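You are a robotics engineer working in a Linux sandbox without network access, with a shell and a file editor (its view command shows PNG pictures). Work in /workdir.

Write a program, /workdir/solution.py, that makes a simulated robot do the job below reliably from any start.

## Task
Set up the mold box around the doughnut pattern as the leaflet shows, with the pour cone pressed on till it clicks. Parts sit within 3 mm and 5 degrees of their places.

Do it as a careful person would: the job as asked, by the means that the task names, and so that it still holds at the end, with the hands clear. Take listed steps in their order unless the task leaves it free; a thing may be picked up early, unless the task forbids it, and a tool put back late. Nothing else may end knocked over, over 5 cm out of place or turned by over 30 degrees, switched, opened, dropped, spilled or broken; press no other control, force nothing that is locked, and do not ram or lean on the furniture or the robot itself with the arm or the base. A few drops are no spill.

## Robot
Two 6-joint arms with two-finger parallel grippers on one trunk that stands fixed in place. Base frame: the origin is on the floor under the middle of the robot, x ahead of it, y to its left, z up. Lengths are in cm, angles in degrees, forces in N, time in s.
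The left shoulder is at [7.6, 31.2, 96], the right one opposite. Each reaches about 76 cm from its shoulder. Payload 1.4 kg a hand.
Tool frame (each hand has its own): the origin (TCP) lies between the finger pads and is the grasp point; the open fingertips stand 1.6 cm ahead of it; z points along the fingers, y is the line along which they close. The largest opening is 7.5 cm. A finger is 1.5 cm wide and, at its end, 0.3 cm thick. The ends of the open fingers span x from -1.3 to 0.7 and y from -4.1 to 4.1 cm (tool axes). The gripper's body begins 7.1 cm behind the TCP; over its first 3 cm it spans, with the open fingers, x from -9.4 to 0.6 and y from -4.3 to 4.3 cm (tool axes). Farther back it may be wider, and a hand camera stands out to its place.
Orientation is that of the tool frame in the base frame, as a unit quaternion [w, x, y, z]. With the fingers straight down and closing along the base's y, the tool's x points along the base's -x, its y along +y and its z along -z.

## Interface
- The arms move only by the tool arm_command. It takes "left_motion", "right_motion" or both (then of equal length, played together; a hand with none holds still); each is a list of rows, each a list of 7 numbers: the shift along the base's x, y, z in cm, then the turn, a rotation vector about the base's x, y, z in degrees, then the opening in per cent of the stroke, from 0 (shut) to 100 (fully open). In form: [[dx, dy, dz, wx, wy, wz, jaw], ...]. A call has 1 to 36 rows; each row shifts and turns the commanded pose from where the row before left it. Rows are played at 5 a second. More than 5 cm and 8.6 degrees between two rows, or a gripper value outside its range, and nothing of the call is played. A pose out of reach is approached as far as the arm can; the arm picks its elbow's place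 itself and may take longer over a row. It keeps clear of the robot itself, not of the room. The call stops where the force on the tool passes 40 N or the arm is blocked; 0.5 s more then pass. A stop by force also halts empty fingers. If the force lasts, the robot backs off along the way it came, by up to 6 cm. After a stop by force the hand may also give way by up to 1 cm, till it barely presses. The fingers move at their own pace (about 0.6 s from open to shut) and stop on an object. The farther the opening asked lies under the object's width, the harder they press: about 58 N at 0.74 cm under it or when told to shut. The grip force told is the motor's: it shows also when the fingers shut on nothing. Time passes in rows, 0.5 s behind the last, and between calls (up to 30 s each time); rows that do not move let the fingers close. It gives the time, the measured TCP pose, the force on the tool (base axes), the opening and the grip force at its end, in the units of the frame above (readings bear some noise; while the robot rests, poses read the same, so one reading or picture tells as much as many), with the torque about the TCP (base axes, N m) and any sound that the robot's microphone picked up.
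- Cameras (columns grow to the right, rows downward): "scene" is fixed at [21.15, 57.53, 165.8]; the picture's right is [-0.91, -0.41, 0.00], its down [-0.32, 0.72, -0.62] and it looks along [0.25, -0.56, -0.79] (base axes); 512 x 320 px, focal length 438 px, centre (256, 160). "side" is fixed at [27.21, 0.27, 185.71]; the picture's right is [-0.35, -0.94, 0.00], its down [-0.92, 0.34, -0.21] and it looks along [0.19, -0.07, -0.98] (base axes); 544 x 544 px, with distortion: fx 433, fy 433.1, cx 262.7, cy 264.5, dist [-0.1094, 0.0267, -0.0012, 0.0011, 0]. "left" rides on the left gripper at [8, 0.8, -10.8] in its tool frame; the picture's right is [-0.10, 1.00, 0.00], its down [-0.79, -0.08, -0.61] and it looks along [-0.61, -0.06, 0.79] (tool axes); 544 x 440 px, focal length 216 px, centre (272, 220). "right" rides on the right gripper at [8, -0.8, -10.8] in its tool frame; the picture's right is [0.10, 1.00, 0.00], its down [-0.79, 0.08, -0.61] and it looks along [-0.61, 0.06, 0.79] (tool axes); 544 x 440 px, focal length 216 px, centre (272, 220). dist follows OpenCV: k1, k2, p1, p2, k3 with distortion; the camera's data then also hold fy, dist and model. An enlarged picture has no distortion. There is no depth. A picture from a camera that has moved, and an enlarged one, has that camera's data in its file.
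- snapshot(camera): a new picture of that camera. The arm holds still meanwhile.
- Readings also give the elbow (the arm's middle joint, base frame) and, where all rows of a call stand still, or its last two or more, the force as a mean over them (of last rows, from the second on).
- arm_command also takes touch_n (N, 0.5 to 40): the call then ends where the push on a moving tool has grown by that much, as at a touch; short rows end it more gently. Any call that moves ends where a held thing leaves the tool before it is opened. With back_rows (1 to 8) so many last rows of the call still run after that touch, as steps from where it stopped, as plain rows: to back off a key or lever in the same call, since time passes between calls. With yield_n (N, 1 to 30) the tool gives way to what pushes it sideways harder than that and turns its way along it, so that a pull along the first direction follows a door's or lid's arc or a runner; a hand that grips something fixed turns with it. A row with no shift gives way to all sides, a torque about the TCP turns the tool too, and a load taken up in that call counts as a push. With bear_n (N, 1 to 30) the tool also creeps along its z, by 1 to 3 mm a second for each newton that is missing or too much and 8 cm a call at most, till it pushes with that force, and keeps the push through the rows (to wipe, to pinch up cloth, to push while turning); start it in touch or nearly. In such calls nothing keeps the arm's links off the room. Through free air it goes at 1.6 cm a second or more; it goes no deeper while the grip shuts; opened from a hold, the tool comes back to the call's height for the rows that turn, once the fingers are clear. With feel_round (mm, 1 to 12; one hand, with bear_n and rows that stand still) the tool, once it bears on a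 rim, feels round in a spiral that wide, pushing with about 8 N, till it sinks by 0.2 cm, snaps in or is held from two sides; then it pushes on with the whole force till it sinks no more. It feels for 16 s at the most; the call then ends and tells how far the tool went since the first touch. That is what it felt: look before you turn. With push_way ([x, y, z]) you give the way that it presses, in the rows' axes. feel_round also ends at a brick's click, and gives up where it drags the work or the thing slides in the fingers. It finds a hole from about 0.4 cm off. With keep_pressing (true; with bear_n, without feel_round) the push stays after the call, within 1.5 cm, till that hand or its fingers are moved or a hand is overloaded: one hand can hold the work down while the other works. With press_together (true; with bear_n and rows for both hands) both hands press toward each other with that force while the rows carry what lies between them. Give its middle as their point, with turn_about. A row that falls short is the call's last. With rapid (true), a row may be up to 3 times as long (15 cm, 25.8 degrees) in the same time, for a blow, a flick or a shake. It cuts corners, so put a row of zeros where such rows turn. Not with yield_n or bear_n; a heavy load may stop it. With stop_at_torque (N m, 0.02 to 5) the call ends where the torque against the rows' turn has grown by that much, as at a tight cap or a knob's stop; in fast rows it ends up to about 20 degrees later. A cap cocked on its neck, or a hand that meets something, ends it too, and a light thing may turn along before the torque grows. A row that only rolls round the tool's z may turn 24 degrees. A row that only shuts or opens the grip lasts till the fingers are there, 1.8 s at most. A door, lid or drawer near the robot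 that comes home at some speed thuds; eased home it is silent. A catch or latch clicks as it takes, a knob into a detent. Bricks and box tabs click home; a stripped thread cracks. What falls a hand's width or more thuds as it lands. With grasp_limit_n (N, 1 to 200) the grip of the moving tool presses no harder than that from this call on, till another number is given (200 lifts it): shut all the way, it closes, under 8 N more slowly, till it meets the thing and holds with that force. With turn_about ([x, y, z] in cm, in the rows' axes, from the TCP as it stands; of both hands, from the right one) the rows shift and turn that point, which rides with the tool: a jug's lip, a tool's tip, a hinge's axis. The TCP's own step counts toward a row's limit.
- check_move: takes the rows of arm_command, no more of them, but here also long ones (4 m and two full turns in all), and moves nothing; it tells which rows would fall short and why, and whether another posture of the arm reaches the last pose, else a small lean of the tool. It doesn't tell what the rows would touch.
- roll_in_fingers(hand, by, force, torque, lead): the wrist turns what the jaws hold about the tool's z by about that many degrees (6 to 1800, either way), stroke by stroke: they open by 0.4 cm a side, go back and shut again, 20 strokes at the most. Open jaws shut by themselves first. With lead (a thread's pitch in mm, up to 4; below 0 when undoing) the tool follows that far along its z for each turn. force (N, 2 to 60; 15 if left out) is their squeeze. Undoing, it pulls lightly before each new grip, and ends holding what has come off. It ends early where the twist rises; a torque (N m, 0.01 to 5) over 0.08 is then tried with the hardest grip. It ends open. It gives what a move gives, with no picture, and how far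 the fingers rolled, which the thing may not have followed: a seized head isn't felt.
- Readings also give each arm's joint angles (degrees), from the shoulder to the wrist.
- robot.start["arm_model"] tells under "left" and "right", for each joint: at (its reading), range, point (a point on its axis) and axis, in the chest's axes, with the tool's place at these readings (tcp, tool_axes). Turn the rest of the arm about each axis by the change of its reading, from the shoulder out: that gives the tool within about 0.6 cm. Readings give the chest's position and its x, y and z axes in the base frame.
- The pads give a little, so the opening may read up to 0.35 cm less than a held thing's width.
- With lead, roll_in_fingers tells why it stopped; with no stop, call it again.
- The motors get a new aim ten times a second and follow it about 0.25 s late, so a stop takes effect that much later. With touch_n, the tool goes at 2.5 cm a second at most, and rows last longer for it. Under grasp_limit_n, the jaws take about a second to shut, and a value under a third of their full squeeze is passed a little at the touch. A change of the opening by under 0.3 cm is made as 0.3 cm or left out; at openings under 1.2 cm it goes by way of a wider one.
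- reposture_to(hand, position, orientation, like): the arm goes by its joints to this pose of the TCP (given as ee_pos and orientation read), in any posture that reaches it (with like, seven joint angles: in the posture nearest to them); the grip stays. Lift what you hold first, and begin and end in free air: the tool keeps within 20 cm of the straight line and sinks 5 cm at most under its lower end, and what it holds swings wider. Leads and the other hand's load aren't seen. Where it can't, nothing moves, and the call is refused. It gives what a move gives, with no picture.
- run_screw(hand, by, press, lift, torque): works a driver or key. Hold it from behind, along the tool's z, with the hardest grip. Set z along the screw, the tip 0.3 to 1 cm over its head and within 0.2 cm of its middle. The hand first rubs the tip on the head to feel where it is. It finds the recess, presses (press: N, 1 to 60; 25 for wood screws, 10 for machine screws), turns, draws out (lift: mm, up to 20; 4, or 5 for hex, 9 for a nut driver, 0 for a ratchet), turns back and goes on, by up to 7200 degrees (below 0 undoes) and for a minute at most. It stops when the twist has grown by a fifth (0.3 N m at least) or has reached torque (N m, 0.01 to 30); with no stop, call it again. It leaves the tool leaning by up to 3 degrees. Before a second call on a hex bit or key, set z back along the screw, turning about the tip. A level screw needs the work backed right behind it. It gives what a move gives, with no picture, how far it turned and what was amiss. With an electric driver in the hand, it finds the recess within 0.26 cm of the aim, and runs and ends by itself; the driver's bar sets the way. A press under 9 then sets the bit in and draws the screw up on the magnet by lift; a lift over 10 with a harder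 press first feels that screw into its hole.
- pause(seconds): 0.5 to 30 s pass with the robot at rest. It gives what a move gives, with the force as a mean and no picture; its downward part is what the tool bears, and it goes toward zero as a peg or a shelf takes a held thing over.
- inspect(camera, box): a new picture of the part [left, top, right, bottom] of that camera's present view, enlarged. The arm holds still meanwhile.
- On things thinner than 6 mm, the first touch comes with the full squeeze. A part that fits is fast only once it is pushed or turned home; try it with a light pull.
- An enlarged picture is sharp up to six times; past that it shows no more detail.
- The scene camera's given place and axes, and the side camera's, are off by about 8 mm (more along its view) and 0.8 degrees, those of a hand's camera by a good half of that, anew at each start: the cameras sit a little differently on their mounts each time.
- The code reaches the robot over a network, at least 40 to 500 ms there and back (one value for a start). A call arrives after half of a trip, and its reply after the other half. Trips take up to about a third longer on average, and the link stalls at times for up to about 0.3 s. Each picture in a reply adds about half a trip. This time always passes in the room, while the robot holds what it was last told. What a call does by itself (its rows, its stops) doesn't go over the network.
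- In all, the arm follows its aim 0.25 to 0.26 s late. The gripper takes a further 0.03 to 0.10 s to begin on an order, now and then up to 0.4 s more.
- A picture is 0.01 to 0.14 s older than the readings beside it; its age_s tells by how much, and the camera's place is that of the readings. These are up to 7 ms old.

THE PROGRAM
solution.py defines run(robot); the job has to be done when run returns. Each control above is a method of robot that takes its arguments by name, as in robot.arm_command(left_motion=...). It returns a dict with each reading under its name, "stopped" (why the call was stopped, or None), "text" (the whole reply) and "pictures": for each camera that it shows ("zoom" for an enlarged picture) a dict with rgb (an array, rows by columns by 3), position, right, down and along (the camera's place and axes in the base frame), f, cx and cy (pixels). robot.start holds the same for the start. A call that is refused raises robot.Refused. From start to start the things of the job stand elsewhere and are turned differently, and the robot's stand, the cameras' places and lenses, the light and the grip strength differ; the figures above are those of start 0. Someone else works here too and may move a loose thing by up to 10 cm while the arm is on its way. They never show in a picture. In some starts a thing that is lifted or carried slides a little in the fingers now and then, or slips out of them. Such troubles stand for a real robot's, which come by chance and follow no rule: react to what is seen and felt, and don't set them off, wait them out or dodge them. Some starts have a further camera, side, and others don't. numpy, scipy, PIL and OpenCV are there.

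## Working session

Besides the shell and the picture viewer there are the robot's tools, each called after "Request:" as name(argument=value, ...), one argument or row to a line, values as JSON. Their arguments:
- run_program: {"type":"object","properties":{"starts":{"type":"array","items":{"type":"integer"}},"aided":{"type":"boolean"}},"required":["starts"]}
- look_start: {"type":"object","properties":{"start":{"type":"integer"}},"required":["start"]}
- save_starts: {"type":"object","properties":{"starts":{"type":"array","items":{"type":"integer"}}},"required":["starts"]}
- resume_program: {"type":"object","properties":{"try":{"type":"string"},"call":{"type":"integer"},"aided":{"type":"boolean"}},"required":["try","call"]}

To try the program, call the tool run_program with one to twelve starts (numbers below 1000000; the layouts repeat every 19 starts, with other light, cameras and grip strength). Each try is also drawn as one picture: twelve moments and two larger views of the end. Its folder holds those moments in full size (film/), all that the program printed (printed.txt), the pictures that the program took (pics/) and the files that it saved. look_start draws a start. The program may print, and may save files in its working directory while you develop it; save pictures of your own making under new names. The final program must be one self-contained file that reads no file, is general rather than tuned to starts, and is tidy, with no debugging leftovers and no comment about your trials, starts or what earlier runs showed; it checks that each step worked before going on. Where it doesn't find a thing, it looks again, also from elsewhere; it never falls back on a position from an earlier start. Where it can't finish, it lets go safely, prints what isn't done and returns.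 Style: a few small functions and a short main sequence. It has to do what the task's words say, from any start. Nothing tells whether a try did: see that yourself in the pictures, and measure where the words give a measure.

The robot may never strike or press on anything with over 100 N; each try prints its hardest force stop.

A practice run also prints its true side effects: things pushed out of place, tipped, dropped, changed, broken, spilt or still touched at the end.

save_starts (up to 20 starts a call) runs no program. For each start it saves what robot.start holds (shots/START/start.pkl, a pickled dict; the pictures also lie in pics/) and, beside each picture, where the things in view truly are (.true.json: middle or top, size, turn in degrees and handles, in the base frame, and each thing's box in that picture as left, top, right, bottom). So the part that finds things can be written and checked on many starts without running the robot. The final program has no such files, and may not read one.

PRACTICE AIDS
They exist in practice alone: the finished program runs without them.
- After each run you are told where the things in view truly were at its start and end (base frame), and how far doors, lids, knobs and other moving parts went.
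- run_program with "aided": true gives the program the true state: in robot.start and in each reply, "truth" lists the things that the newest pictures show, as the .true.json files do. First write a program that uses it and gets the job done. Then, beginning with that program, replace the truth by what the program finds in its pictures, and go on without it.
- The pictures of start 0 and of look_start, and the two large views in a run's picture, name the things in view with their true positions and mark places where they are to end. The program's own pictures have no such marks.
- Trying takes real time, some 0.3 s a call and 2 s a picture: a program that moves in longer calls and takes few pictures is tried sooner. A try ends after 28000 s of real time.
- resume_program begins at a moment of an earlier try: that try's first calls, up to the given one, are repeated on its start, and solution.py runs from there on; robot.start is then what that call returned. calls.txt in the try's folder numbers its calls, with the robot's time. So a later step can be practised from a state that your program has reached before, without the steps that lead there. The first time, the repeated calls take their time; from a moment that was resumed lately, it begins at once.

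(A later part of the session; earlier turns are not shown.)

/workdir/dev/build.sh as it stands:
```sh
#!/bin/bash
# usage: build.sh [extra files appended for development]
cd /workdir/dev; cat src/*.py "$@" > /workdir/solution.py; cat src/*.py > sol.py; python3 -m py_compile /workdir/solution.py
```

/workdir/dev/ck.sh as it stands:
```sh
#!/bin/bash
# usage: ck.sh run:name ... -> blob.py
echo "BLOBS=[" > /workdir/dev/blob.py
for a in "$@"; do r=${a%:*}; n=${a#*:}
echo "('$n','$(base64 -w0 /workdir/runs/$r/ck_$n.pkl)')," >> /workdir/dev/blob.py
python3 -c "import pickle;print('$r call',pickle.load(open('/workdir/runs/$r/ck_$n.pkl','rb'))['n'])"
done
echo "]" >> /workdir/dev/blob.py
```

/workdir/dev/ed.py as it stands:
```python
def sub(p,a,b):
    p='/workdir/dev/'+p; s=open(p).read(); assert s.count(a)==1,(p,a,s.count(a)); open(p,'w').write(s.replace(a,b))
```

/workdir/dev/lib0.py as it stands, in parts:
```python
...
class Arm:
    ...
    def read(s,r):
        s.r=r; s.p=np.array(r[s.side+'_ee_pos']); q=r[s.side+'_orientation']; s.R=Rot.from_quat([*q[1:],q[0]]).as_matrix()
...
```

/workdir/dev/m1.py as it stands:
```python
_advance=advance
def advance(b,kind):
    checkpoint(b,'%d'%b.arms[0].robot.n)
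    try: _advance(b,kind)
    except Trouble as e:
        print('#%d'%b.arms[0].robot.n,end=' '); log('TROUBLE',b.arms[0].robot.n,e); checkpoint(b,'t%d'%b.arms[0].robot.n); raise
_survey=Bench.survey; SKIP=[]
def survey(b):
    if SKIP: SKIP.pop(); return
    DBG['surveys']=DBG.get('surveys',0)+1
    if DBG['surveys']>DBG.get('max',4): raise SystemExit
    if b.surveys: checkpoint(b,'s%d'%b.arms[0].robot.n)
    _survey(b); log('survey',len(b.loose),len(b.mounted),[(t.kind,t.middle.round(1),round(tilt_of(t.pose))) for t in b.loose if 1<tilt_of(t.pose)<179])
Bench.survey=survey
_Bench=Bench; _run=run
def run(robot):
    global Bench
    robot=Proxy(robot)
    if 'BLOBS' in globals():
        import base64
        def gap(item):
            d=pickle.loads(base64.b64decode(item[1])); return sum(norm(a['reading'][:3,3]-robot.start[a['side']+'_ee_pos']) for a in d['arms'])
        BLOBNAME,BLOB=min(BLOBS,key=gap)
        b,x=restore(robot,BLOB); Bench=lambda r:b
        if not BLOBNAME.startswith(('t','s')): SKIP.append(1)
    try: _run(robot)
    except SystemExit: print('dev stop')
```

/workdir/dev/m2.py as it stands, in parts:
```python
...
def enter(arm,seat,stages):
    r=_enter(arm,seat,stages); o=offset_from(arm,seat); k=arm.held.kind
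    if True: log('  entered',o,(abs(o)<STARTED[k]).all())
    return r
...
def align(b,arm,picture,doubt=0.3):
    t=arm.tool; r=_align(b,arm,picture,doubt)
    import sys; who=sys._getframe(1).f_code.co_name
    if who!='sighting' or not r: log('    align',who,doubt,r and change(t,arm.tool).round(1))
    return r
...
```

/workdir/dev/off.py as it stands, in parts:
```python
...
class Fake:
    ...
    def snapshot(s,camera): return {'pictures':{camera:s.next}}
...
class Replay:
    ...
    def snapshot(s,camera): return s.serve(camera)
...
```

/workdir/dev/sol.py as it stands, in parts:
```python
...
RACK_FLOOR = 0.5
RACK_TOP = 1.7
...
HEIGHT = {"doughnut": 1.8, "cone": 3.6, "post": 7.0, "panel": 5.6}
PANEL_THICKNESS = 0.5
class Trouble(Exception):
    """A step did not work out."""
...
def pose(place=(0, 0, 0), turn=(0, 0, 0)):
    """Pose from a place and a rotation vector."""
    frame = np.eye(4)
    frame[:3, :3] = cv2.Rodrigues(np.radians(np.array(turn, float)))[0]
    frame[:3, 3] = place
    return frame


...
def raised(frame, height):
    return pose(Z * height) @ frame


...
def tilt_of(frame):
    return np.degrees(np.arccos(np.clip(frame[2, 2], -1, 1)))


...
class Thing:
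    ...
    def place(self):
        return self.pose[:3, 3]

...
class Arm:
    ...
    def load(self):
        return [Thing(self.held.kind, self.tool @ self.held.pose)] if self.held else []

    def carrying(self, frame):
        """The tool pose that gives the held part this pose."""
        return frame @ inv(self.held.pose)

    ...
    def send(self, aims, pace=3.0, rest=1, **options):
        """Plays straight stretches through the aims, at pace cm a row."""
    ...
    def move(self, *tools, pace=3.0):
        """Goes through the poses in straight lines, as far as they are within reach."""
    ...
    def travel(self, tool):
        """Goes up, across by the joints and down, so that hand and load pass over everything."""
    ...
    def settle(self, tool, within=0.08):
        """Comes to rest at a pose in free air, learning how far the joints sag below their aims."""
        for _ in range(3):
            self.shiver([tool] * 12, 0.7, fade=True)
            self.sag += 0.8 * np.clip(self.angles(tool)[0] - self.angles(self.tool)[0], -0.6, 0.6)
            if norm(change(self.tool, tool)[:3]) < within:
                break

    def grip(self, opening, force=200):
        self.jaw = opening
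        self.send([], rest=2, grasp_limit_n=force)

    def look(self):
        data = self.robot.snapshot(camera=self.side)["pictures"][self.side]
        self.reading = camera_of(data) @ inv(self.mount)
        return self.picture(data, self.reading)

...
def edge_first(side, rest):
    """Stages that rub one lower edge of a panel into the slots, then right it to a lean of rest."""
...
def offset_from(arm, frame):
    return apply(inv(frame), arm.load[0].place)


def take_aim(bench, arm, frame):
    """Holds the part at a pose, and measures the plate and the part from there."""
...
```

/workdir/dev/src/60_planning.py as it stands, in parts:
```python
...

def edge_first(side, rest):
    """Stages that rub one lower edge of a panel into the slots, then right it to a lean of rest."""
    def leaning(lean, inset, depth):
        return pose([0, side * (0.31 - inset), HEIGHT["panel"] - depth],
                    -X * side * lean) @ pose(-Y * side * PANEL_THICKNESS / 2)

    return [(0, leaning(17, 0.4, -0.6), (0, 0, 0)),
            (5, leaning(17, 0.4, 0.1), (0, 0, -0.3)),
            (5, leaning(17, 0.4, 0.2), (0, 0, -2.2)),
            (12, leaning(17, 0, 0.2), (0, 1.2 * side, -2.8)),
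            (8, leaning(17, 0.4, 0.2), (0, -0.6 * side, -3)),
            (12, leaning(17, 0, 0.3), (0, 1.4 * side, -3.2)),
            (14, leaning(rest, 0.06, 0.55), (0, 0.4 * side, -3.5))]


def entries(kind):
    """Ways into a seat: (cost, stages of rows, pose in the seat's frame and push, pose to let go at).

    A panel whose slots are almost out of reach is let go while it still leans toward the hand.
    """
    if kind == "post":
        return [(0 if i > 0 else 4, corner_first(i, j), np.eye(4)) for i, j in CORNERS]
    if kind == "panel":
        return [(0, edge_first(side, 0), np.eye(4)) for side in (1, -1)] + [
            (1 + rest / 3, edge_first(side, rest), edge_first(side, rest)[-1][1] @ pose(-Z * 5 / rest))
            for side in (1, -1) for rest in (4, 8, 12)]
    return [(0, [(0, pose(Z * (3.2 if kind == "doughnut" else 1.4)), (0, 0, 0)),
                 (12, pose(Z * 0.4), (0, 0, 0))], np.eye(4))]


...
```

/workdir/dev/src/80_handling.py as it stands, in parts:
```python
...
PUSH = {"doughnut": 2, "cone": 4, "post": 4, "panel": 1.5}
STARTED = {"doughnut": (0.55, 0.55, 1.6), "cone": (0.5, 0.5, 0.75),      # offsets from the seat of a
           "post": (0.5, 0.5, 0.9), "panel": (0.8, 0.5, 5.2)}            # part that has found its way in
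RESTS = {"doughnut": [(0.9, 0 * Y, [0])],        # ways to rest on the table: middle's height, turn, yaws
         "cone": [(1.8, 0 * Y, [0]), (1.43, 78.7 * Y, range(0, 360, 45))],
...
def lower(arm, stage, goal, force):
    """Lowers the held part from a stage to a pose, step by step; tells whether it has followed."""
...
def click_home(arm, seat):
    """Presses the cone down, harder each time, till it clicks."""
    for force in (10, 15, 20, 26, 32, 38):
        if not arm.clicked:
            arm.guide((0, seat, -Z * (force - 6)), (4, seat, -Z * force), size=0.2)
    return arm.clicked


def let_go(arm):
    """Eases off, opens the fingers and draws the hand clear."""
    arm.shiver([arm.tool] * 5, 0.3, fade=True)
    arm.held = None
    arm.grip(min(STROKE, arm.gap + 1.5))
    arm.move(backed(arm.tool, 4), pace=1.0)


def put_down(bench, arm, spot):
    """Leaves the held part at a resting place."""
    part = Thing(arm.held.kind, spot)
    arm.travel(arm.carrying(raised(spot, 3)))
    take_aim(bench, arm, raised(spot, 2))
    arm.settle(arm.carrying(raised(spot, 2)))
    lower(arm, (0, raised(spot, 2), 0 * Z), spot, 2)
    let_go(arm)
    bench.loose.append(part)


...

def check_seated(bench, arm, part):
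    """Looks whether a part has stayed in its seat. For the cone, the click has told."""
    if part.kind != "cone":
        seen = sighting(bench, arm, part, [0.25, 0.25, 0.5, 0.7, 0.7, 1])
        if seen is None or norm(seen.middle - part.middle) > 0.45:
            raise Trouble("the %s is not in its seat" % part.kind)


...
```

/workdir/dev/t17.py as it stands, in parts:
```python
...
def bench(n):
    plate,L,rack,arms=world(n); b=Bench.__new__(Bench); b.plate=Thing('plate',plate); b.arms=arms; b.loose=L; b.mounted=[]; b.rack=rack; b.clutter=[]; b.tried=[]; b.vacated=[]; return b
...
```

Request:
resume_program(
  try="044_start91",
  call=338,
  aided=true,
)

```text
start 91: the program ran to its end; ended at 1295 s after 182 calls; force stops 0; side effects: mold wall1 is still touched; picture: runs/045_start91/film.png
truly, at the start (base frame, cm): doughnut pattern middle [55.5, -23.9, 74.9], turned 28.0 degrees; corner post middle [67.5, 9.5, 77.5], turned 147.0 degrees; corner post middle [48.3, -11.1, 77.5], turned 7.0 degrees; corner post middle [34.7, -10.6, 77.5], turned 40.0 degrees; corner post middle [47.8, -4.2, 77.5], turned 97.0 degrees; mold panel middle [55.2, 38.3, 77.3], turned -36.0 degrees; mold panel middle [53.1, 35.4, 77.3], turned -36.0 degrees; mold panel middle [51.0, 32.5, 77.3], turned -36.0 degrees; mold panel middle [48.9, 29.6, 77.3], turned -36.0 degrees; pour cone middle [68.8, -12.4, 75.8], turned -64.0 degrees; letter c block middle [41.8, -38.5, 75.6], turned -90.0 degrees; letter a block middle [41.8, -31.0, 75.6], turned -90.0 degrees; letter t block middle [50.3, -38.5, 75.6], turned -90.0 degrees; letter m block middle [50.3, -31.0, 75.6], turned -90.0 degrees; display sign middle [49.8, 66.2, 83.5], turned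 180.0 degrees; printing bed middle [50.8, -60.0, 75.9], turned -90.0 degrees
truly, at the end (base frame, cm): doughnut pattern middle [52.8, 10.4, 77.1], turned 77.0 degrees; corner post middle [58.8, 4.5, 78.3], turned 180.0 degrees; corner post middle [58.8, 16.5, 78.3], turned 90.0 degrees; corner post middle [46.8, 16.5, 78.3], turned 90.0 degrees; corner post middle [46.8, 4.5, 78.3], turned 90.0 degrees; mold panel middle [55.5, 38.9, 77.3], turned -35.0 degrees; mold panel middle [52.5, 16.6, 85.6], turned 1.0 degrees; mold panel middle [52.8, 4.4, 79.0], turned 0.0 degrees; mold panel middle [58.8, 10.5, 79.0], turned -90.0 degrees; pour cone middle [52.8, 10.5, 79.8], turned -32.0 degrees; mold base middle [52.8, 10.5, 76.5], turned -90.0 degrees; slotted block middle [52.4, 34.5, 74.8], turned -125.0 degrees; letter c block middle [41.8, -38.5, 75.6], turned -90.0 degrees; letter a block middle [41.8, -31.0, 75.6], turned -90.0 degrees; leaflet middle [85.1, 12.7, 87.3], turned -98.0 degrees; letter t block middle [50.3, -38.5, 75.6], turned -90.0 degrees
old 0 bel [0.06 6.42 9.69] true (array([52.9, 17.1, 86.4]), 0.0, 17) | after [0.17 0.16 5.2 ] (array([52.7, 16.9, 84.7]), 1.0, 2) [1.7, -0.1, 7.5]
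new 0 bel [-0.35  6.64 10.34] true (array([52.4, 17.3, 87. ]), 1.0, 17) | after [-0.21  0.13  5.06] (array([52.3, 16.6, 84.7]), 1.0, 1) [0.9, -1.0, 10.8]
old 0.25 bel [-0.2   6.54 10.33] true (array([52.6, 17.2, 87. ]), 1.0, 17) | after [-0.15  0.18  4.88] (array([52.4, 16.7, 84.3]), 1.0, 2) [1.3, -0.2, 1.4]
new 0.25 bel [-0.28  6.39 10.34] true (array([52.5, 17.1, 87. ]), 1.0, 18) | after [-0.09  0.17  4.63] (array([52.4, 16.7, 83.8]), 0.0, 2) [-1.4, 1.4, -0.6]
old -0.25 bel [-0.38  6.38 10.13] true (array([52.5, 17. , 86.7]), 1.0, 18) | after [-0.43  0.24  5.27] (array([52.2, 16.9, 84.6]), 0.0, 1) [-2.8, 1.2, 8.0]
new -0.25 bel [-0.19  6.61 10.05] true (array([52.7, 17.2, 86.6]), 1.0, 17) | after [-0.26  0.1   4.76] (array([52.3, 16.8, 84. ]), 1.0, 2) [2.4, -0.6, 0.8]
old 0.5 bel [-0.36  6.47 10.35] true (array([52.5, 17.1, 86.9]), 1.0, 18) | after [0.07 0.04 4.64] (array([52.7, 16.7, 83.9]), 1.0, 0) [-2.1, 0.8, 0.4]
new 0.5 bel [-0.25  6.62 10.32] true (array([52.6, 17.3, 86.8]), 1.0, 17) | after [0.68 0.17 5.12] (array([53.3, 16.8, 84.5]), 1.0, 2) [-4.3, 1.3, 3.2]
old -0.5 bel [-0.14  6.5  10.36] true (array([52.7, 17.1, 86.9]), 1.0, 18) | after [-0.78  0.04  5.26] (array([51.8, 16.6, 84.6]), 0.0, 1) [-2.8, 0.2, 6.1]
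new -0.5 bel [-0.48  6.47 10.13] true (array([52.4, 17.1, 86.7]), 0.0, 17) | after [-0.9   0.21  5.22] (array([51.8, 16.8, 84.6]), 0.0, 0) [-3.4, 1.2, 6.7]
old 0 bel [-0.19  6.56 10.23] true (array([52.7, 17.2, 86.8]), 1.0, 17) | after [-0.28  0.22  5.27] (array([52.3, 16.8, 84.7]), 0.0, 1) [0.1, 0.1, 8.4]
new 0 bel [-0.41  6.45 10.24] true (array([52.4, 17.1, 86.8]), 1.0, 17) | after [-0.24  0.04  4.78] (array([52.4, 16.7, 84. ]), 1.0, 1) [0.9, 0.0, 0.4]
plate [51.45 10.7  76.2 ] 2.2858224136659775
dev stop
```

```bash
cd /workdir/dev; cat > m10.py <<'E'
def edge3(side, rest, end):
    def leaning(lean, inset, depth, pitch, along):
        corner = np.array([end * 5.25, side * PANEL_THICKNESS / 2, 0])
        return (pose([end * (5.25 + along), side * (0.31 - inset), HEIGHT["panel"] - depth], -X * side * lean)
                @ pose(turn=Y * end * pitch) @ pose(-corner))
    return [(0, leaning(17, 0.4, -0.6, 4, -0.25), (0, 0, 0)),
            (5, leaning(17, 0.4, 0.1, 4, -0.25), (0, 0, -0.3)),
            (5, leaning(17, 0.4, 0.2, 4, -0.25), (0, 0, -2.2)),
            (12, leaning(17, 0, 0.25, 4, -0.25), (0, 1.2 * side, -2.8)),
            (8, leaning(17, 0.1, 0.25, 3, 0.3), (1.5 * end, 0.6 * side, -2.8)),
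            (10, leaning(17, 0.4, 0.2, 0, 0.3), (1.5 * end, -0.6 * side, -3)),
            (12, leaning(17, 0, 0.3, -0.5, 0.2), (1 * end, 1.4 * side, -3.2)),
            (14, leaning(rest, 0.06, 0.55, 0, 0), (0, 0.4 * side, -3.5))]
def true_off(arm,seat,b):
    r=arm.robot.snapshot(camera=arm.side); P=[t for t in r['truth'] if t['name']=='mold panel']
    if not P: return None
    t=max(P,key=lambda t:t['centre'][2]); return '%s %s %s'%(t['centre'],t['yaw'],t['tilt'])
def set_in(bench, arm, seat, stages, last):
    kind=arm.held.kind
    side=1 if stages[0][1][1,2]>0 else -1
    above = raised(seat @ stages[0][1], 1.3)
    arm.travel(raised(arm.carrying(above), 2) @ pose(-3 * Z))
    picture = arm.look(); bench.align(arm, picture)
    for dx in (0,0.25,-0.25,0.5,-0.5,0):
      for name,S in (('old',edge_first(side,0)),('e+',edge3(side,0,1)),('e-',edge3(side,0,-1))):
        take_aim(bench, arm, above)
        stage = enter(arm, seat @ pose(X*dx), S)
        o=offset_from(arm, seat); t1=true_off(arm,seat,bench)
        print(name,dx,o.round(2),t1,arm.reply[arm.side+'_ft_force'][2])
        arm.move(raised(arm.tool, max(1.2, above[2, 3] - arm.load[0].place[2] - 1)), pace=0.5)
    raise SystemExit
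E
./build.sh debug.py m2.py blob.py m1.py m10.py
```

```text
(no output)
```

Request:
resume_program(
  try="044_start91",
  call=338,
  aided=true,
)

```text
start 91: the program ran to its end; ended at 1478 s after 236 calls; force stops 0; side effects: mold wall1 is still touched; picture: runs/046_start91/film.png
truly, at the start (base frame, cm): doughnut pattern middle [55.5, -23.9, 74.9], turned 28.0 degrees; corner post middle [67.5, 9.5, 77.5], turned 147.0 degrees; corner post middle [48.3, -11.1, 77.5], turned 7.0 degrees; corner post middle [34.7, -10.6, 77.5], turned 40.0 degrees; corner post middle [47.8, -4.2, 77.5], turned 97.0 degrees; mold panel middle [55.2, 38.3, 77.3], turned -36.0 degrees; mold panel middle [53.1, 35.4, 77.3], turned -36.0 degrees; mold panel middle [51.0, 32.5, 77.3], turned -36.0 degrees; mold panel middle [48.9, 29.6, 77.3], turned -36.0 degrees; pour cone middle [68.8, -12.4, 75.8], turned -64.0 degrees; letter c block middle [41.8, -38.5, 75.6], turned -90.0 degrees; letter a block middle [41.8, -31.0, 75.6], turned -90.0 degrees; letter t block middle [50.3, -38.5, 75.6], turned -90.0 degrees; letter m block middle [50.3, -31.0, 75.6], turned -90.0 degrees; display sign middle [49.8, 66.2, 83.5], turned 180.0 degrees; printing bed middle [50.8, -60.0, 75.9], turned -90.0 degrees
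truly, at the end (base frame, cm): doughnut pattern middle [52.8, 10.4, 77.1], turned 77.0 degrees; corner post middle [58.8, 4.5, 78.3], turned 180.0 degrees; corner post middle [58.8, 16.5, 78.3], turned 90.0 degrees; corner post middle [46.8, 16.5, 78.3], turned 90.0 degrees; corner post middle [46.8, 4.5, 78.3], turned 90.0 degrees; mold panel middle [55.5, 38.9, 77.3], turned -36.0 degrees; mold panel middle [52.0, 16.4, 85.5], turned 0.0 degrees; mold panel middle [52.8, 4.4, 79.0], turned 0.0 degrees; mold panel middle [58.8, 10.5, 79.0], turned -90.0 degrees; pour cone middle [52.8, 10.5, 79.8], turned -32.0 degrees; mold base middle [52.8, 10.5, 76.5], turned -90.0 degrees; slotted block middle [52.4, 34.5, 74.8], turned -126.0 degrees; letter c block middle [41.8, -38.5, 75.6], turned -90.0 degrees; letter a block middle [41.8, -31.0, 75.6], turned -90.0 degrees; leaflet middle [85.1, 12.7, 87.3], turned -98.0 degrees; letter t block middle [50.3, -38.5, 75.6], turned -90.0 degrees
old 0 [-0.17  0.11  5.19] [52.4, 16.7, 84.7] 0.0 1 6.8
e+ 0 [0.22 0.22 4.95] [52.8, 16.8, 84.4] 0.0 2 -0.1
e- 0 [-0.17  0.06  4.63] [52.4, 16.6, 84.0] 1.0 1 0.5
old 0.25 [-0.13  0.29  5.18] [52.4, 16.9, 84.7] 0.0 1 7.2
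e+ 0.25 [0.31 0.34 4.98] [52.8, 16.9, 84.4] 1.0 2 0.7
e- 0.25 [-0.41  0.25  5.15] [52.2, 16.8, 84.7] 0.0 0 7.2
old -0.25 [-0.49  0.04  5.2 ] [52.1, 16.7, 84.6] 1.0 1 2.3
e+ -0.25 [-0.21  0.15  4.92] [52.3, 16.7, 84.3] 1.0 2 1.2
e- -0.25 [-1.    0.06  5.04] [51.6, 16.6, 84.5] 0.0 1 9.7
old 0.5 [0.39 0.07 5.03] [53.0, 16.7, 84.5] 1.0 2 5.2
e+ 0.5 [0.52 0.13 4.95] [53.1, 16.7, 84.4] 1.0 2 3.3
e- 0.5 [-0.04  0.33  5.13] [52.5, 16.8, 84.6] 1.0 1 8.2
old -0.5 [-0.77  0.05  5.11] [51.8, 16.7, 84.6] 1.0 1 11.4
e+ -0.5 [-0.25  0.16  4.88] [52.4, 16.8, 84.2] 1.0 1 0.8
e- -0.5 [-1.2  -0.07  5.14] [51.4, 16.5, 84.6] 0.0 1 7.9
old 0 [-0.25  0.1   5.06] [52.4, 16.7, 84.4] 0.0 1 0.8
e+ 0 [-0.26  0.09  4.79] [52.4, 16.6, 84.1] 1.0 1 1.5
e- 0 [-0.64 -0.12  5.21] [52.0, 16.5, 84.6] 0.0 1 8.4
dev stop
```

```bash
cd /workdir/dev; sed -i "s/,('e-',edge3(side,0,-1))//" m10.py; sed -i "s/edge_first(side,0))/edge_first(side,round(tilt_of(last))))/; s/edge3(side,0,1)/edge3(side,round(tilt_of(last)),1)/" m10.py; ./build.sh debug.py m2.py blob.py m1.py m10.py; grep -n "for name" m10.py
```

```text
25:      for name,S in (('old',edge_first(side,round(tilt_of(last)))),('e+',edge3(side,round(tilt_of(last)),1))):
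```

Request:
resume_program(
  try="044_start79",
  call=288,
  aided=true,
)

```text
start 79: the program ran to its end; ended at 1136 s after 165 calls; force stops 0; side effects: mold wall3 is still touched; picture: runs/047_start79/film.png
truly, at the start (base frame, cm): doughnut pattern middle [40.2, -33.2, 74.9], turned 97.0 degrees; corner post middle [36.5, -12.5, 77.5], turned 146.0 degrees; corner post middle [50.8, -23.2, 77.5], turned 47.0 degrees; corner post middle [44.3, -13.5, 77.5], turned 179.0 degrees; corner post middle [50.4, -31.8, 77.5], turned -25.0 degrees; mold panel middle [51.7, 27.4, 77.3], turned 12.0 degrees; mold panel middle [52.4, 23.9, 77.3], turned 12.0 degrees; mold panel middle [53.2, 20.4, 77.3], turned 12.0 degrees; mold panel middle [53.9, 16.9, 77.3], turned 12.0 degrees; pour cone middle [56.8, -28.2, 75.8], turned -119.0 degrees; display sign middle [44.8, 56.2, 83.5], turned 180.0 degrees; letter a block middle [36.8, -41.0, 75.6], turned -90.0 degrees; letter m block middle [45.3, -41.0, 75.6], turned -90.0 degrees; sign rest middle [44.8, 56.5, 75.0], turned -90.0 degrees; letter c block middle [36.8, -48.5, 75.6], turned -90.0 degrees; mold base middle [47.8, 0.5, 76.5], turned -90.0 degrees
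truly, at the end (base frame, cm): doughnut pattern middle [48.0, 0.5, 77.1], turned 150.0 degrees; corner post middle [53.8, 6.5, 78.3], turned 180.0 degrees; corner post middle [41.8, 6.5, 78.3], turned 90.0 degrees; corner post middle [41.8, -5.5, 78.3], turned -180.0 degrees; corner post middle [53.8, -5.6, 78.3], turned 0.0 degrees; mold panel middle [53.8, 0.4, 79.0], turned -91.0 degrees; mold panel middle [52.4, 23.9, 77.3], turned 12.0 degrees; mold panel middle [53.2, 20.4, 77.3], turned 12.0 degrees; mold panel middle [47.6, 7.2, 85.2], turned 0.0 degrees; pour cone middle [47.8, 0.5, 79.8], turned -78.0 degrees; mold base middle [47.8, 0.5, 76.5], turned -90.0 degrees; slotted block middle [52.8, 22.2, 74.8], turned -78.0 degrees; letter a block middle [36.8, -41.0, 75.6], turned -90.0 degrees; letter c block middle [36.8, -48.5, 75.6], turned -90.0 degrees; letter m block middle [45.3, -41.0, 75.6], turned -90.0 degrees; letter t block middle [45.3, -48.5, 75.6], turned -90.0 degrees
old 0 [-0.32 -0.03  5.27] [47.4, 6.4, 84.5] 0.0 1 9.2
e+ 0 [-0.33  0.12  4.87] [47.5, 6.6, 84.0] 0.0 2 -0.6
old 0.25 [-0.26  0.18  4.74] [47.5, 6.5, 83.7] 0.0 1 0.7
e+ 0.25 [-0.28  0.18  4.87] [47.6, 6.6, 83.9] 0.0 2 0.4
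old -0.25 [-0.43  0.18  4.95] [47.4, 6.6, 84.0] 0.0 0 0.9
e+ -0.25 [-0.43  0.12  4.84] [47.5, 6.7, 83.9] 0.0 1 -0.1
old 0.5 [ 0.92 -0.21  5.49] [48.8, 6.2, 84.1] 0.0 7 8.8
e+ 0.5 [ 0.72 -0.23  5.53] [48.5, 6.1, 84.6] 0.0 1 12.0
old -0.5 [-0.57 -0.36  5.46] [47.3, 6.1, 84.5] 0.0 1 9.9
e+ -0.5 [-0.46  0.17  4.86] [47.4, 6.7, 83.8] 0.0 0 -0.4
old 0 [ 0.54 -0.13  5.48] [48.4, 6.2, 84.5] 0.0 2 7.9
e+ 0 [-0.07  0.55  5.15] [47.8, 7.2, 84.3] 0.0 4 6.5
dev stop
```

Request:
resume_program(
  try="044_start92",
  call=258,
  aided=true,
)

```text
start 92: the program ran to its end; ended at 1229 s after 160 calls; force stops 0; side effects: mold wall0 is still touched; picture: runs/048_start92/film.png
truly, at the start (base frame, cm): doughnut pattern middle [37.1, 16.8, 74.9], turned 125.0 degrees; corner post middle [54.3, -29.4, 77.5], turned 135.0 degrees; corner post middle [55.1, -19.3, 77.5], turned -149.0 degrees; corner post middle [40.0, -13.2, 77.5], turned -172.0 degrees; corner post middle [42.3, -27.7, 77.5], turned -50.0 degrees; mold panel middle [55.8, 25.9, 77.3], turned 11.0 degrees; mold panel middle [56.5, 22.3, 77.3], turned 11.0 degrees; mold panel middle [57.2, 18.8, 77.3], turned 11.0 degrees; mold panel middle [57.9, 15.3, 77.3], turned 11.0 degrees; pour cone middle [40.2, -22.6, 75.8], turned -91.0 degrees; letter c block middle [36.8, -48.5, 75.6], turned -90.0 degrees; letter a block middle [36.8, -41.0, 75.6], turned -90.0 degrees; display sign middle [44.8, 56.2, 83.5], turned 180.0 degrees; letter t block middle [45.3, -48.5, 75.6], turned -90.0 degrees; letter m block middle [45.3, -41.0, 75.6], turned -90.0 degrees; tube lid middle [35.8, 66.0, 74.7], turned 180.0 degrees
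truly, at the end (base frame, cm): doughnut pattern middle [47.9, 0.5, 77.1], turned 114.0 degrees; corner post middle [53.8, -5.5, 78.3], turned -180.0 degrees; corner post middle [41.8, -5.5, 78.3], turned -180.0 degrees; corner post middle [41.8, 6.5, 78.3], turned 180.0 degrees; corner post middle [53.8, 6.5, 78.3], turned -90.0 degrees; mold panel middle [53.3, 0.7, 84.8], turned -90.0 degrees; mold panel middle [56.5, 22.2, 77.3], turned 11.0 degrees; mold panel middle [57.2, 18.6, 77.3], turned 11.0 degrees; mold panel middle [57.9, 15.1, 77.3], turned 11.0 degrees; pour cone middle [47.8, 0.5, 79.8], turned 15.0 degrees; mold base middle [47.8, 0.5, 76.5], turned -90.0 degrees; leaflet middle [70.9, -10.5, 87.3], turned -90.0 degrees; slotted block middle [56.9, 20.4, 74.8], turned -79.0 degrees; letter a block middle [36.8, -41.0, 75.6], turned -90.0 degrees; letter c block middle [36.8, -48.5, 75.6], turned -90.0 degrees; letter m block middle [45.3, -41.0, 75.6], turned -90.0 degrees
old 0 [0.27 0.54 5.64] [54.1, 0.4, 84.6] -90.0 3 12.0
e+ 0 [-0.04  0.11  5.17] [53.7, 0.7, 84.2] -90.0 5 8.4
old 0.25 [ 0.06 -0.04  4.8 ] [53.4, 0.6, 83.4] -90.0 5 1.4
e+ 0.25 [ 0.25 -0.03  5.18] [53.5, 0.5, 83.9] -90.0 8 6.4
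old -0.25 [-0.33 -0.09  4.82] [53.4, 0.6, 83.3] -90.0 6 0.3
e+ -0.25 [-0.31 -0.21  4.94] [53.4, 0.7, 83.5] -90.0 5 1.2
old 0.5 [0.3  0.8  4.77] [54.5, 0.1, 83.3] -89.0 6 0.5
e+ 0.5 [0.31 0.84 4.84] [54.5, 0.1, 83.4] -89.0 6 1.6
old -0.5 [-0.25  0.53  5.62] [54.1, 0.7, 84.3] -90.0 4 7.6
e+ -0.5 [-0.36 -0.18  4.89] [53.4, 0.7, 83.4] -91.0 4 1.9
old 0 [0.1  0.23 5.58] [53.9, 0.4, 84.3] -90.0 4 8.5
e+ 0 [-0.18 -0.25  4.81] [53.4, 0.6, 83.3] -90.0 5 1.9
dev stop
```

```bash
cd /workdir/runs; grep -h RELAY 0[34]*/log.txt | awk '{print $2}' | sort | uniq -c; grep RELAY 0[34]*/log.txt | cut -c1-120; cat /workdir/dev/t17.py; cat /workdir/dev/t26.py
```

```text
     11 post
035_start38/log.txt:#196 post r4.2 t55 a0 h41>40 [66.  5.]>[49. 18.] RELAY
035_start55/log.txt:#122 post r4.0 t60 a0 h60>55 [65.  4.]>[ 57. -14.] RELAY
039_start41/log.txt:#298 post r4.7 t135 a-1 h-38>-70 [ 40. -29.]>[ 42. -15.] RELAY
041_start55/log.txt:#400 post l7.5 t128 a-1 h-26>-30 [57. 22.]>[ 33. -10.] RELAY
041_start55/log.txt:#484 post l9.7 t128 a-1 h-35>-30 [57. 23.]>[ 33. -10.] RELAY
043_start57/log.txt:#214 post r5.4 t55 a-1 h49>20 [66.  5.]>[ 56. -12.] RELAY
043_start57/log.txt:#310 post l6.0 t55 a-1 h-40>-20 [65.  5.]>[48. 19.] RELAY
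043_start57/log.txt:#405 post r7.2 t60 a-1 h64>20 [66.  5.]>[ 56. -12.] RELAY
043_start74/log.txt:#279 post r5.2 t60 a-1 h59>20 [65.  4.]>[ 49. -14.] RELAY
044_start76/log.txt:#360 post l8.4 t110 a-1 h-44>-60 [50. 22.]>[44. -4.] RELAY
044_start76/log.txt:#413 post r4.0 t50 a-0 h33>25 [65.  4.]>[46. -7.] RELAY
from off import *
import sys
from multiprocessing import Pool
exec(open('m2.py').read().split('_choose')[0])
def bench(n):
    plate,L,rack,arms=world(n); b=Bench.__new__(Bench); b.plate=Thing('plate',plate); b.arms=arms; b.loose=L; b.mounted=[]; b.rack=rack; b.clutter=[]; b.tried=[]; b.vacated=[]; return b
def play(b,k,limit=4,every=False):
    txt=''; n=0
    while b.free_seats(k) and n<9:
        n+=1
        try: part,p=choose(b,k)
        except Trouble as e: return txt+'\n    FAIL '+str(e)
        b.loose.remove(part); (b.mounted if p.stages else b.loose).append(Thing(k,p.goal))
        if part.corners()[:,2].min()<74.2: b.vacated.append(part.middle[:2])
        if p.cost>limit or not p.stages or 1<tilt_of(part.pose)<179: txt+='\n    '+k+' '+showplan(p)+' tilt %.0f>%.0f'%(tilt_of(part.pose),tilt_of(p.goal))
    return txt+('\n    LOOP' if n>=9 else '')
def go(n):
    t0=time.time(); b=bench(n); txt=f'{n} {PLATES[n]}'
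    for k in ('doughnut','cone','post','panel'): txt+=play(b,k)
    return txt+f' {time.time()-t0:.0f}s'
if __name__=='__main__':
    for t in Pool(2).map(go,[int(a) for a in sys.argv[1:]] or range(19)): print(t)
from t17 import *
def go(a):
    n,k,mode=a; R=np.random.default_rng(n*7+len(k)); t0=time.time(); b=bench(n)
    for kk in HEIGHT:
        if kk==k: break
        for p in [p for p in b.loose if p.kind==kk]: b.loose.remove(p); b.vacated.append(p.place[:2]); b.mounted.append(Thing(kk,b.free_seats(kk)[0]))
    parts=[p for p in b.loose if p.kind==k]; p=parts[R.integers(len(parts))]; b.loose.remove(p)
    if k!='panel': b.vacated.append(p.place[:2])
    h,turn,_=RESTS[k][-1] if mode=='lie' else (1.8,180*Y,0)
    for i in range(200):
        xy=p.place[:2]+R.normal(size=2)*(3+i*.1); q=Thing(k,pose([*xy,74+h],Z*R.uniform(0,360))@pose(turn=turn)@pose(-Z*HEIGHT[k]/2))
        if min(o.distance(apply(q.pose,surface(q.shape,.5))).min() for o in b.obstacles())>.3 and xy[0]>28: break
    b.loose.append(q)
    return f'{n} {k} at {xy.round(0)} axis {q.pose[:2,2].round(1)}'+play(b,k,9)+f' {time.time()-t0:.0f}s'
if __name__=='__main__':
    for t in Pool(2).imap(go,[(n,sys.argv[1],sys.argv[2]) for n in ([int(a) for a in sys.argv[3:]] or range(19))]): print(t.replace('\n    '+sys.argv[1],' |').replace('\n',' '))
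```

```bash
cd /workdir/dev; cat > /tmp/e.py <<'E'
import sys; sys.path.insert(0,'/workdir/dev')
from ed import sub
s=open('src/60_planning.py').read()
a=s.index('def edge_first'); b=s.index('def entries')
s=s[:a]+'''def edge_first(side, rest):
    """Stages that rub a panel's lower edge into the slots, far end first, and right it to a lean.

    The far end pushes its post outward, so that the near end finds room.
    """
    def leaning(lean, inset, depth, dip, along):
        corner = np.array([5.25, side * PANEL_THICKNESS / 2, 0])
        return (pose([corner[0] + along, side * (0.31 - inset), HEIGHT["panel"] - depth],
                     -X * side * lean) @ pose(turn=Y * dip) @ pose(-corner))

    return [(0, leaning(17, 0.4, -0.6, 4, -0.25), (0, 0, 0)),
            (5, leaning(17, 0.4, 0.1, 4, -0.25), (0, 0, -0.3)),
            (5, leaning(17, 0.4, 0.2, 4, -0.25), (0, 0, -2.2)),
            (12, leaning(17, 0, 0.25, 4, -0.25), (0, 1.2 * side, -2.8)),
            (8, leaning(17, 0.1, 0.25, 3, 0.3), (1.5, 0.6 * side, -2.8)),
            (10, leaning(17, 0.4, 0.2, 0, 0.3), (1.5, -0.6 * side, -3)),
            (12, leaning(17, 0, 0.3, -0.5, 0.2), (1, 1.4 * side, -3.2)),
            (14, leaning(rest, 0.06, 0.55, 0, 0), (0, 0.4 * side, -3.5))]


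'''+s[b:]
open('src/60_planning.py','w').write(s)
sub('src/80_handling.py','''    take_aim(bench, arm, raised(spot, 2))
    arm.settle(arm.carrying(raised(spot, 2)))
    lower(arm, (0, raised(spot, 2), 0 * Z), spot, 2)
    let_go(arm)
''','''    take_aim(bench, arm, raised(spot, 2.5))
    way = spot, [(0, pose(inv(spot)[:3, :3] @ (1.5 * Z)), (0, 0, 0))]
    if part.kind == "panel" and tilt_of(spot) < 5:
        way = raised(spot, RACK_TOP - RACK_FLOOR - HEIGHT["panel"]), edge_first(1, 0)
    lower(arm, enter(arm, *way), spot, 2)
    let_go(arm)
''')
E
python3 /tmp/e.py; cat ed.py
```

```text
def sub(p,a,b):
    p='/workdir/dev/'+p; s=open(p).read(); assert s.count(a)==1,(p,a,s.count(a)); open(p,'w').write(s.replace(a,b))
```

```bash
cd /workdir/dev; cat > /tmp/e.py <<'E'
import sys; sys.path.insert(0,'/workdir/dev')
from ed import sub
sub('src/80_handling.py','''    take_aim(bench, arm, raised(spot, 2.5))
    way = spot, [(0, pose(inv(spot)[:3, :3] @ (1.5 * Z)), (0, 0, 0))]
    if part.kind == "panel" and tilt_of(spot) < 5:
        way = raised(spot, RACK_TOP - RACK_FLOOR - HEIGHT["panel"]), edge_first(1, 0)
    lower(arm, enter(arm, *way), spot, 2)
    let_go(arm)
''','''    take_aim(bench, arm, raised(spot, 2))
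    arm.settle(arm.carrying(raised(spot, 2)))
    lower(arm, (0, raised(spot, 2), 0 * Z), spot, 2)
    let_go(arm)
''')
s=open('src/80_handling.py').read()
a=s.index('def set_in'); b=s.index('def check_seated')
s=s[:a]+'''def send_home(arm, seat, stage, last):
    """Takes the held part from the last stage of its entry on down; tells whether it has got there."""
    kind = arm.held.kind
    if (np.abs(offset_from(arm, seat)) > STARTED[kind]).any():
        return False
    down = lower(arm, stage, seat @ last, PUSH[kind])
    if kind == "panel":                          # half way in, it drops the rest when it is let go
        return down or offset_from(arm, seat)[2] < HEIGHT[kind] / 2
    return down and (kind != "cone" or click_home(arm, seat))


def set_in(bench, arm, seat, stages, last):
    """Brings the held part into its seat and lets go of it; each new attempt is a little aside."""
    above, signs = raised(seat @ stages[0][1], 1.3), np.zeros(3)
    arm.travel(raised(arm.carrying(above), 2) @ pose(-3 * Z))
    picture = arm.look()
    if not (bench.align(arm, picture) or bench.align(arm, picture, 0.9)):
        raise Trouble("the base plate is not where it was")
    for aside in ASIDES:
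        take_aim(bench, arm, above)
        arm.clicked = False
        stage = enter(arm, seat @ pose(signs * [*aside, 0]), stages)
        signs = signs if signs.any() else -np.sign(offset_from(arm, seat))
        if send_home(arm, seat, stage, last):
            return let_go(arm)
        arm.move(raised(arm.tool, max(1.2, above[2, 3] - arm.load[0].place[2] - 1)), pace=0.5)
    raise Trouble("the %s did not go in" % arm.held.kind)


'''+s[b:]
s=s.replace('''RESTS = {''','''ASIDES = [(0, 0), (0.2, 0.1), (0, 0), (-0.2, -0.1), (0.2, -0.2), (-0.2, 0.2),
          (0.4, 0.2), (-0.4, -0.2), (0, 0)]
RESTS = {''')
open('src/80_handling.py','w').write(s)
E
python3 /tmp/e.py; ./build.sh; OMP_NUM_THREADS=1 timeout 560 python3 t17.py
```

```text
0 (52.8, 5.5)
    post r5.0 t55 a-0 h43>-10 [66.  3.]>[ 56. -14.] RELAY tilt 0>0
    panel l4.9 t55 a0 h-23>-90 [55. 24.]>[59.  5.] L4 tilt 0>0 33s
1 (47.8, 0.5) 34s
2 (47.8, -9.5)
    panel l4.4 t55 a0 h-30>-90 [52.  8.]>[ 54. -10.] L4 tilt 0>0 32s
3 (47.8, 0.5) 33s
4 (47.8, -9.5) 33s
5 (47.8, 0.5) 34s
6 (57.8, 0.5)
    panel l10.3 t55 a-4 h33>-90 [46. 24.]>[64.  0.] L12 tilt 0>0 28s
7 (47.8, 5.5) 33s
8 (52.8, 5.5) 31s
9 (47.8, 5.5) 34s
10 (52.8, 5.5) 31s
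11 (47.8, 10.5) 29s
12 (47.8, 0.5) 30s
13 (52.8, 5.5) 29s
14 (52.8, 5.5) 28s
15 (52.8, 10.5) 26s
16 (47.8, 0.5) 32s
17 (52.8, 5.5)
    post r4.6 t65 a-1 h67>0 [67.  2.]>[47. -0.] tilt 0>0
    panel l4.8 t55 a0 h29>-90 [49. 31.]>[59.  5.] L4 tilt 0>0 30s
18 (57.8, -9.5)
    post l4.6 t50 a-0 h10>-40 [64.  4.]>[ 40. -14.] RELAY tilt 0>0
    panel r9.2 t55 a0 h6>90 [54. 13.]>[ 64. -10.] L12 tilt 0>0 27s
```

```bash
cd /workdir/dev; cat > m11.py <<'E'
_set_in=set_in; DROP=[1]
def set_in(bench,arm,seat,stages,last):
    if DROP:
        DROP.pop(); arm.move(raised(arm.tool,6)); k=arm.held.kind; arm.held=None; arm.grip(arm.gap+1); arm.jaw=0; arm.send([],rest=3)
        raise Trouble('dev drop of the '+k)
    _set_in(bench,arm,seat,stages,last)
E
for s in 79 81 84 86 88 89; do grep "^#.*panel" ../runs/044_start$s/log.txt | cut -c1-60 | tr '\n' ';'; echo; done
```

```text
#254 panel l1.1 t35 a0 h7>-95 [54. 25.]>[54. -2.];#288 panel l0.5 t25 a0 h7>-5 [55. 14.]>[48.  4.];#335 panel l0.6 t25 a0 h7>-5 [55. 18.]>[47. -7.];#371 panel l0.5 t25 a0 h7>-95 [54. 21.]>[42. -1.];
#233 panel l0.7 t30 a0 h-11>-87 [58. 18.]>[56. -1.];#269 panel l0.3 t25 a0 h-11>3 [57. 14.]>[50. -8.];#305 panel l0.4 t25 a0 h-11>3 [59. 21.]>[49.  4.];#339 panel l0.4 t25 a0 h-11>-87 [59. 25.]>[44. -2.];
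#271 panel l3.3 t55 a0 h-26>-94 [42. 19.]>[59.  4.];#305 panel l0.4 t25 a0 h-26>-4 [44. 22.]>[54. 10.];#341 panel l0.6 t25 a0 h-26>-4 [46. 25.]>[53. -2.];#377 panel l0.6 t25 a0 h-26>-94 [47. 28.]>[48.  4.];
#255 panel l2.5 t50 a0 h-13>-91 [45. 22.]>[59.  4.];#289 panel l0.4 t25 a0 h-13>-1 [47. 29.]>[54. 10.];#323 panel l0.3 t25 a0 h-13>-1 [46. 25.]>[53. -2.];#356 panel l0.5 t25 a0 h-13>-91 [48. 32.]>[47.  4.];
#237 panel l1.8 t40 a0 h-27>-90 [53. 15.]>[54.  1.];#271 panel l0.5 t25 a0 h-27>-0 [56. 21.]>[48.  7.];#305 panel l0.6 t30 a0 h-27>-0 [54. 18.]>[48. -5.];#337 panel l0.5 t25 a0 h-27>-90 [58. 24.]>[42.  1.];
#276 panel l2.6 t50 a0 h16>-90 [40. 23.]>[58.  4.];#311 panel l0.4 t25 a0 h16>0 [41. 19.]>[52. -2.];#347 panel l0.4 t25 a0 h16>0 [39. 26.]>[52. 10.];#382 panel l0.5 t25 a0 h16>-90 [38. 30.]>[46.  4.];
```

```bash
cd /workdir/dev; ./ck.sh 044_start79:288 044_start81:339 044_start84:271 044_start89:347; ./build.sh debug.py m2.py blob.py m1.py m11.py
```

```text
044_start79 call 288
044_start81 call 339
044_start84 call 271
044_start89 call 347
```

Request:
resume_program(
  try="044_start79",
  call=288,
)

```text
start 79: the program ran to its end; ended at 1905 s after 438 calls; force stops 0; side effects: none; picture: runs/049_start79/film.png
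truly, at the start (base frame, cm): doughnut pattern middle [40.2, -33.2, 74.9], turned 97.0 degrees; corner post middle [36.5, -12.5, 77.5], turned 146.0 degrees; corner post middle [50.8, -23.2, 77.5], turned 47.0 degrees; corner post middle [44.3, -13.5, 77.5], turned 179.0 degrees; corner post middle [50.4, -31.8, 77.5], turned -25.0 degrees; mold panel middle [51.7, 27.4, 77.3], turned 12.0 degrees; mold panel middle [52.4, 23.9, 77.3], turned 12.0 degrees; mold panel middle [53.2, 20.4, 77.3], turned 12.0 degrees; mold panel middle [53.9, 16.9, 77.3], turned 12.0 degrees; pour cone middle [56.8, -28.2, 75.8], turned -119.0 degrees; display sign middle [44.8, 56.2, 83.5], turned 180.0 degrees; letter a block middle [36.8, -41.0, 75.6], turned -90.0 degrees; letter m block middle [45.3, -41.0, 75.6], turned -90.0 degrees; sign rest middle [44.8, 56.5, 75.0], turned -90.0 degrees; letter c block middle [36.8, -48.5, 75.6], turned -90.0 degrees; mold base middle [47.8, 0.5, 76.5], turned -90.0 degrees
truly, at the end (base frame, cm): doughnut pattern middle [48.0, 0.5, 77.1], turned 150.0 degrees; corner post middle [53.8, 6.5, 78.3], turned 180.0 degrees; corner post middle [41.8, 6.5, 78.3], turned 90.0 degrees; corner post middle [41.8, -5.5, 78.3], turned 180.0 degrees; corner post middle [53.8, -5.5, 78.3], turned 0.0 degrees; mold panel middle [53.8, 0.6, 79.0], turned -90.0 degrees; mold panel middle [47.8, -5.6, 79.0], turned 0.0 degrees; mold panel middle [47.8, 6.5, 79.0], turned 0.0 degrees; mold panel middle [54.1, 13.5, 75.3], turned 12.0 degrees; pour cone middle [47.8, 0.5, 79.8], turned -78.0 degrees; letter a block middle [36.8, -41.0, 75.6], turned -90.0 degrees; letter c block middle [36.8, -48.5, 75.6], turned -90.0 degrees; letter m block middle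 [45.3, -41.0, 75.6], turned -90.0 degrees; display sign middle [44.8, 56.2, 83.5], turned 180.0 degrees; letter t block middle [45.3, -48.5, 75.6], turned -90.0 degrees; brass thumb nut middle [53.8, -46.0, 74.7], turned 180.0 degrees
#303 Setback: dev drop of the panel.
#473 Setback: no panel was found.
#557 Setback: no panel was found.
#641 Setback: no panel was found.
#725 Setback: no panel was found.
dev stop
```

Request:
resume_program(
  try="044_start81",
  call=339,
)

```text
start 81: the program ran to its end; ended at 1964 s after 330 calls; force stops 0; side effects: none; picture: runs/050_start81/film.png
truly, at the start (base frame, cm): doughnut pattern middle [37.6, -14.9, 74.9], turned 162.0 degrees; corner post middle [57.3, -29.2, 77.5], turned -46.0 degrees; corner post middle [60.7, -3.4, 77.5], turned 61.0 degrees; corner post middle [44.5, -26.1, 77.5], turned -128.0 degrees; corner post middle [46.2, -12.4, 77.5], turned -135.0 degrees; mold panel middle [58.9, 26.4, 77.3], turned -14.0 degrees; mold panel middle [58.0, 22.9, 77.3], turned -14.0 degrees; mold panel middle [57.1, 19.4, 77.3], turned -14.0 degrees; mold panel middle [56.3, 15.9, 77.3], turned -14.0 degrees; pour cone middle [46.2, -18.6, 75.8], turned 137.0 degrees; letter c block middle [36.8, -48.5, 75.6], turned -90.0 degrees; letter a block middle [36.8, -41.0, 75.6], turned -90.0 degrees; display sign middle [44.8, 56.2, 83.5], turned 180.0 degrees; letter t block middle [45.3, -48.5, 75.6], turned -90.0 degrees; letter m block middle [45.3, -41.0, 75.6], turned -90.0 degrees; sign rest middle [44.8, 56.5, 75.0], turned -90.0 degrees
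truly, at the end (base frame, cm): doughnut pattern middle [47.9, 0.5, 77.1], turned 166.0 degrees; corner post middle [53.8, -5.5, 78.3], turned -1.0 degrees; corner post middle [41.8, -5.5, 78.3], turned 0.0 degrees; corner post middle [41.8, 6.5, 78.3], turned -90.0 degrees; corner post middle [53.8, 6.5, 78.3], turned -90.0 degrees; mold panel middle [58.4, 31.2, 74.2], turned -10.0 degrees; mold panel middle [47.8, 6.4, 79.0], turned 0.0 degrees; mold panel middle [53.8, 0.5, 79.0], turned -90.0 degrees; mold panel middle [47.8, -5.6, 79.0], turned 0.0 degrees; pour cone middle [47.8, 0.5, 79.8], turned 97.0 degrees; display sign middle [44.8, 56.2, 83.5], turned 180.0 degrees; letter a block middle [36.8, -41.0, 75.6], turned -90.0 degrees; letter c block middle [36.8, -48.5, 75.6], turned -90.0 degrees; letter m block middle [45.3, -41.0, 75.6], turned -90.0 degrees; sign rest middle [44.8, 56.5, 75.0], turned -90.0 degrees; letter t block middle [45.3, -48.5, 75.6], turned -90.0 degrees
#354 Setback: dev drop of the panel.
#432 Setback: no panel was found.
#506 Setback: no panel was found.
#583 Setback: no panel was found.
#668 Setback: the panel is not where it was.
dev stop
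```

Request:
resume_program(
  try="044_start84",
  call=271,
)

```text
start 84: the program ran to its end; ended at 1972 s after 453 calls; force stops 0; side effects: none; picture: runs/051_start84/film.png
truly, at the start (base frame, cm): doughnut pattern middle [41.8, -28.7, 74.9], turned -129.0 degrees; corner post middle [52.7, 21.4, 77.5], turned -146.0 degrees; corner post middle [38.7, -14.9, 77.5], turned 0.0 degrees; corner post middle [61.1, -10.7, 77.5], turned 55.0 degrees; corner post middle [61.0, -22.4, 77.5], turned -153.0 degrees; mold panel middle [45.0, 29.5, 77.3], turned -22.0 degrees; mold panel middle [43.6, 26.1, 77.3], turned -22.0 degrees; mold panel middle [42.3, 22.8, 77.3], turned -22.0 degrees; mold panel middle [41.0, 19.4, 77.3], turned -22.0 degrees; pour cone middle [35.9, -8.5, 75.8], turned -140.0 degrees; letter a block middle [41.8, -36.0, 75.6], turned -90.0 degrees; display sign middle [49.8, 61.2, 83.5], turned 180.0 degrees; letter m block middle [50.3, -36.0, 75.6], turned -90.0 degrees; slotted block middle [43.0, 24.5, 74.8], turned -112.0 degrees; letter c block middle [41.8, -43.5, 75.6], turned -90.0 degrees; sign rest middle [49.8, 61.5, 75.0], turned -90.0 degrees
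truly, at the end (base frame, cm): doughnut pattern middle [52.9, 5.5, 77.1], turned -105.0 degrees; corner post middle [58.8, 11.5, 78.3], turned 180.0 degrees; corner post middle [46.8, 11.5, 78.3], turned 90.0 degrees; corner post middle [58.8, -0.5, 78.3], turned 0.0 degrees; corner post middle [46.8, -0.5, 78.3], turned 180.0 degrees; mold panel middle [52.8, -0.5, 79.0], turned 0.0 degrees; mold panel middle [52.9, 11.5, 79.0], turned 0.0 degrees; mold panel middle [58.9, 5.6, 79.0], turned -90.0 degrees; mold panel middle [46.9, 5.4, 79.0], turned 90.0 degrees; pour cone middle [52.8, 5.5, 79.8], turned -116.0 degrees; letter c block middle [41.8, -43.5, 75.6], turned -90.0 degrees; letter a block middle [41.8, -36.0, 75.6], turned -90.0 degrees; letter t block middle [50.3, -43.5, 75.6], turned -90.0 degrees; letter m block middle [50.3, -36.0, 75.6], turned -90.0 degrees; slotted block middle [43.0, 24.5, 74.8], turned -111.0 degrees; display sign middle [49.8, 61.2, 83.5], turned 180.0 degrees
#286 Setback: dev drop of the panel.
#489 Setback: the panel is out of reach.
#603 Setback: the panel is not in its seat.
The mold box is set up.
```

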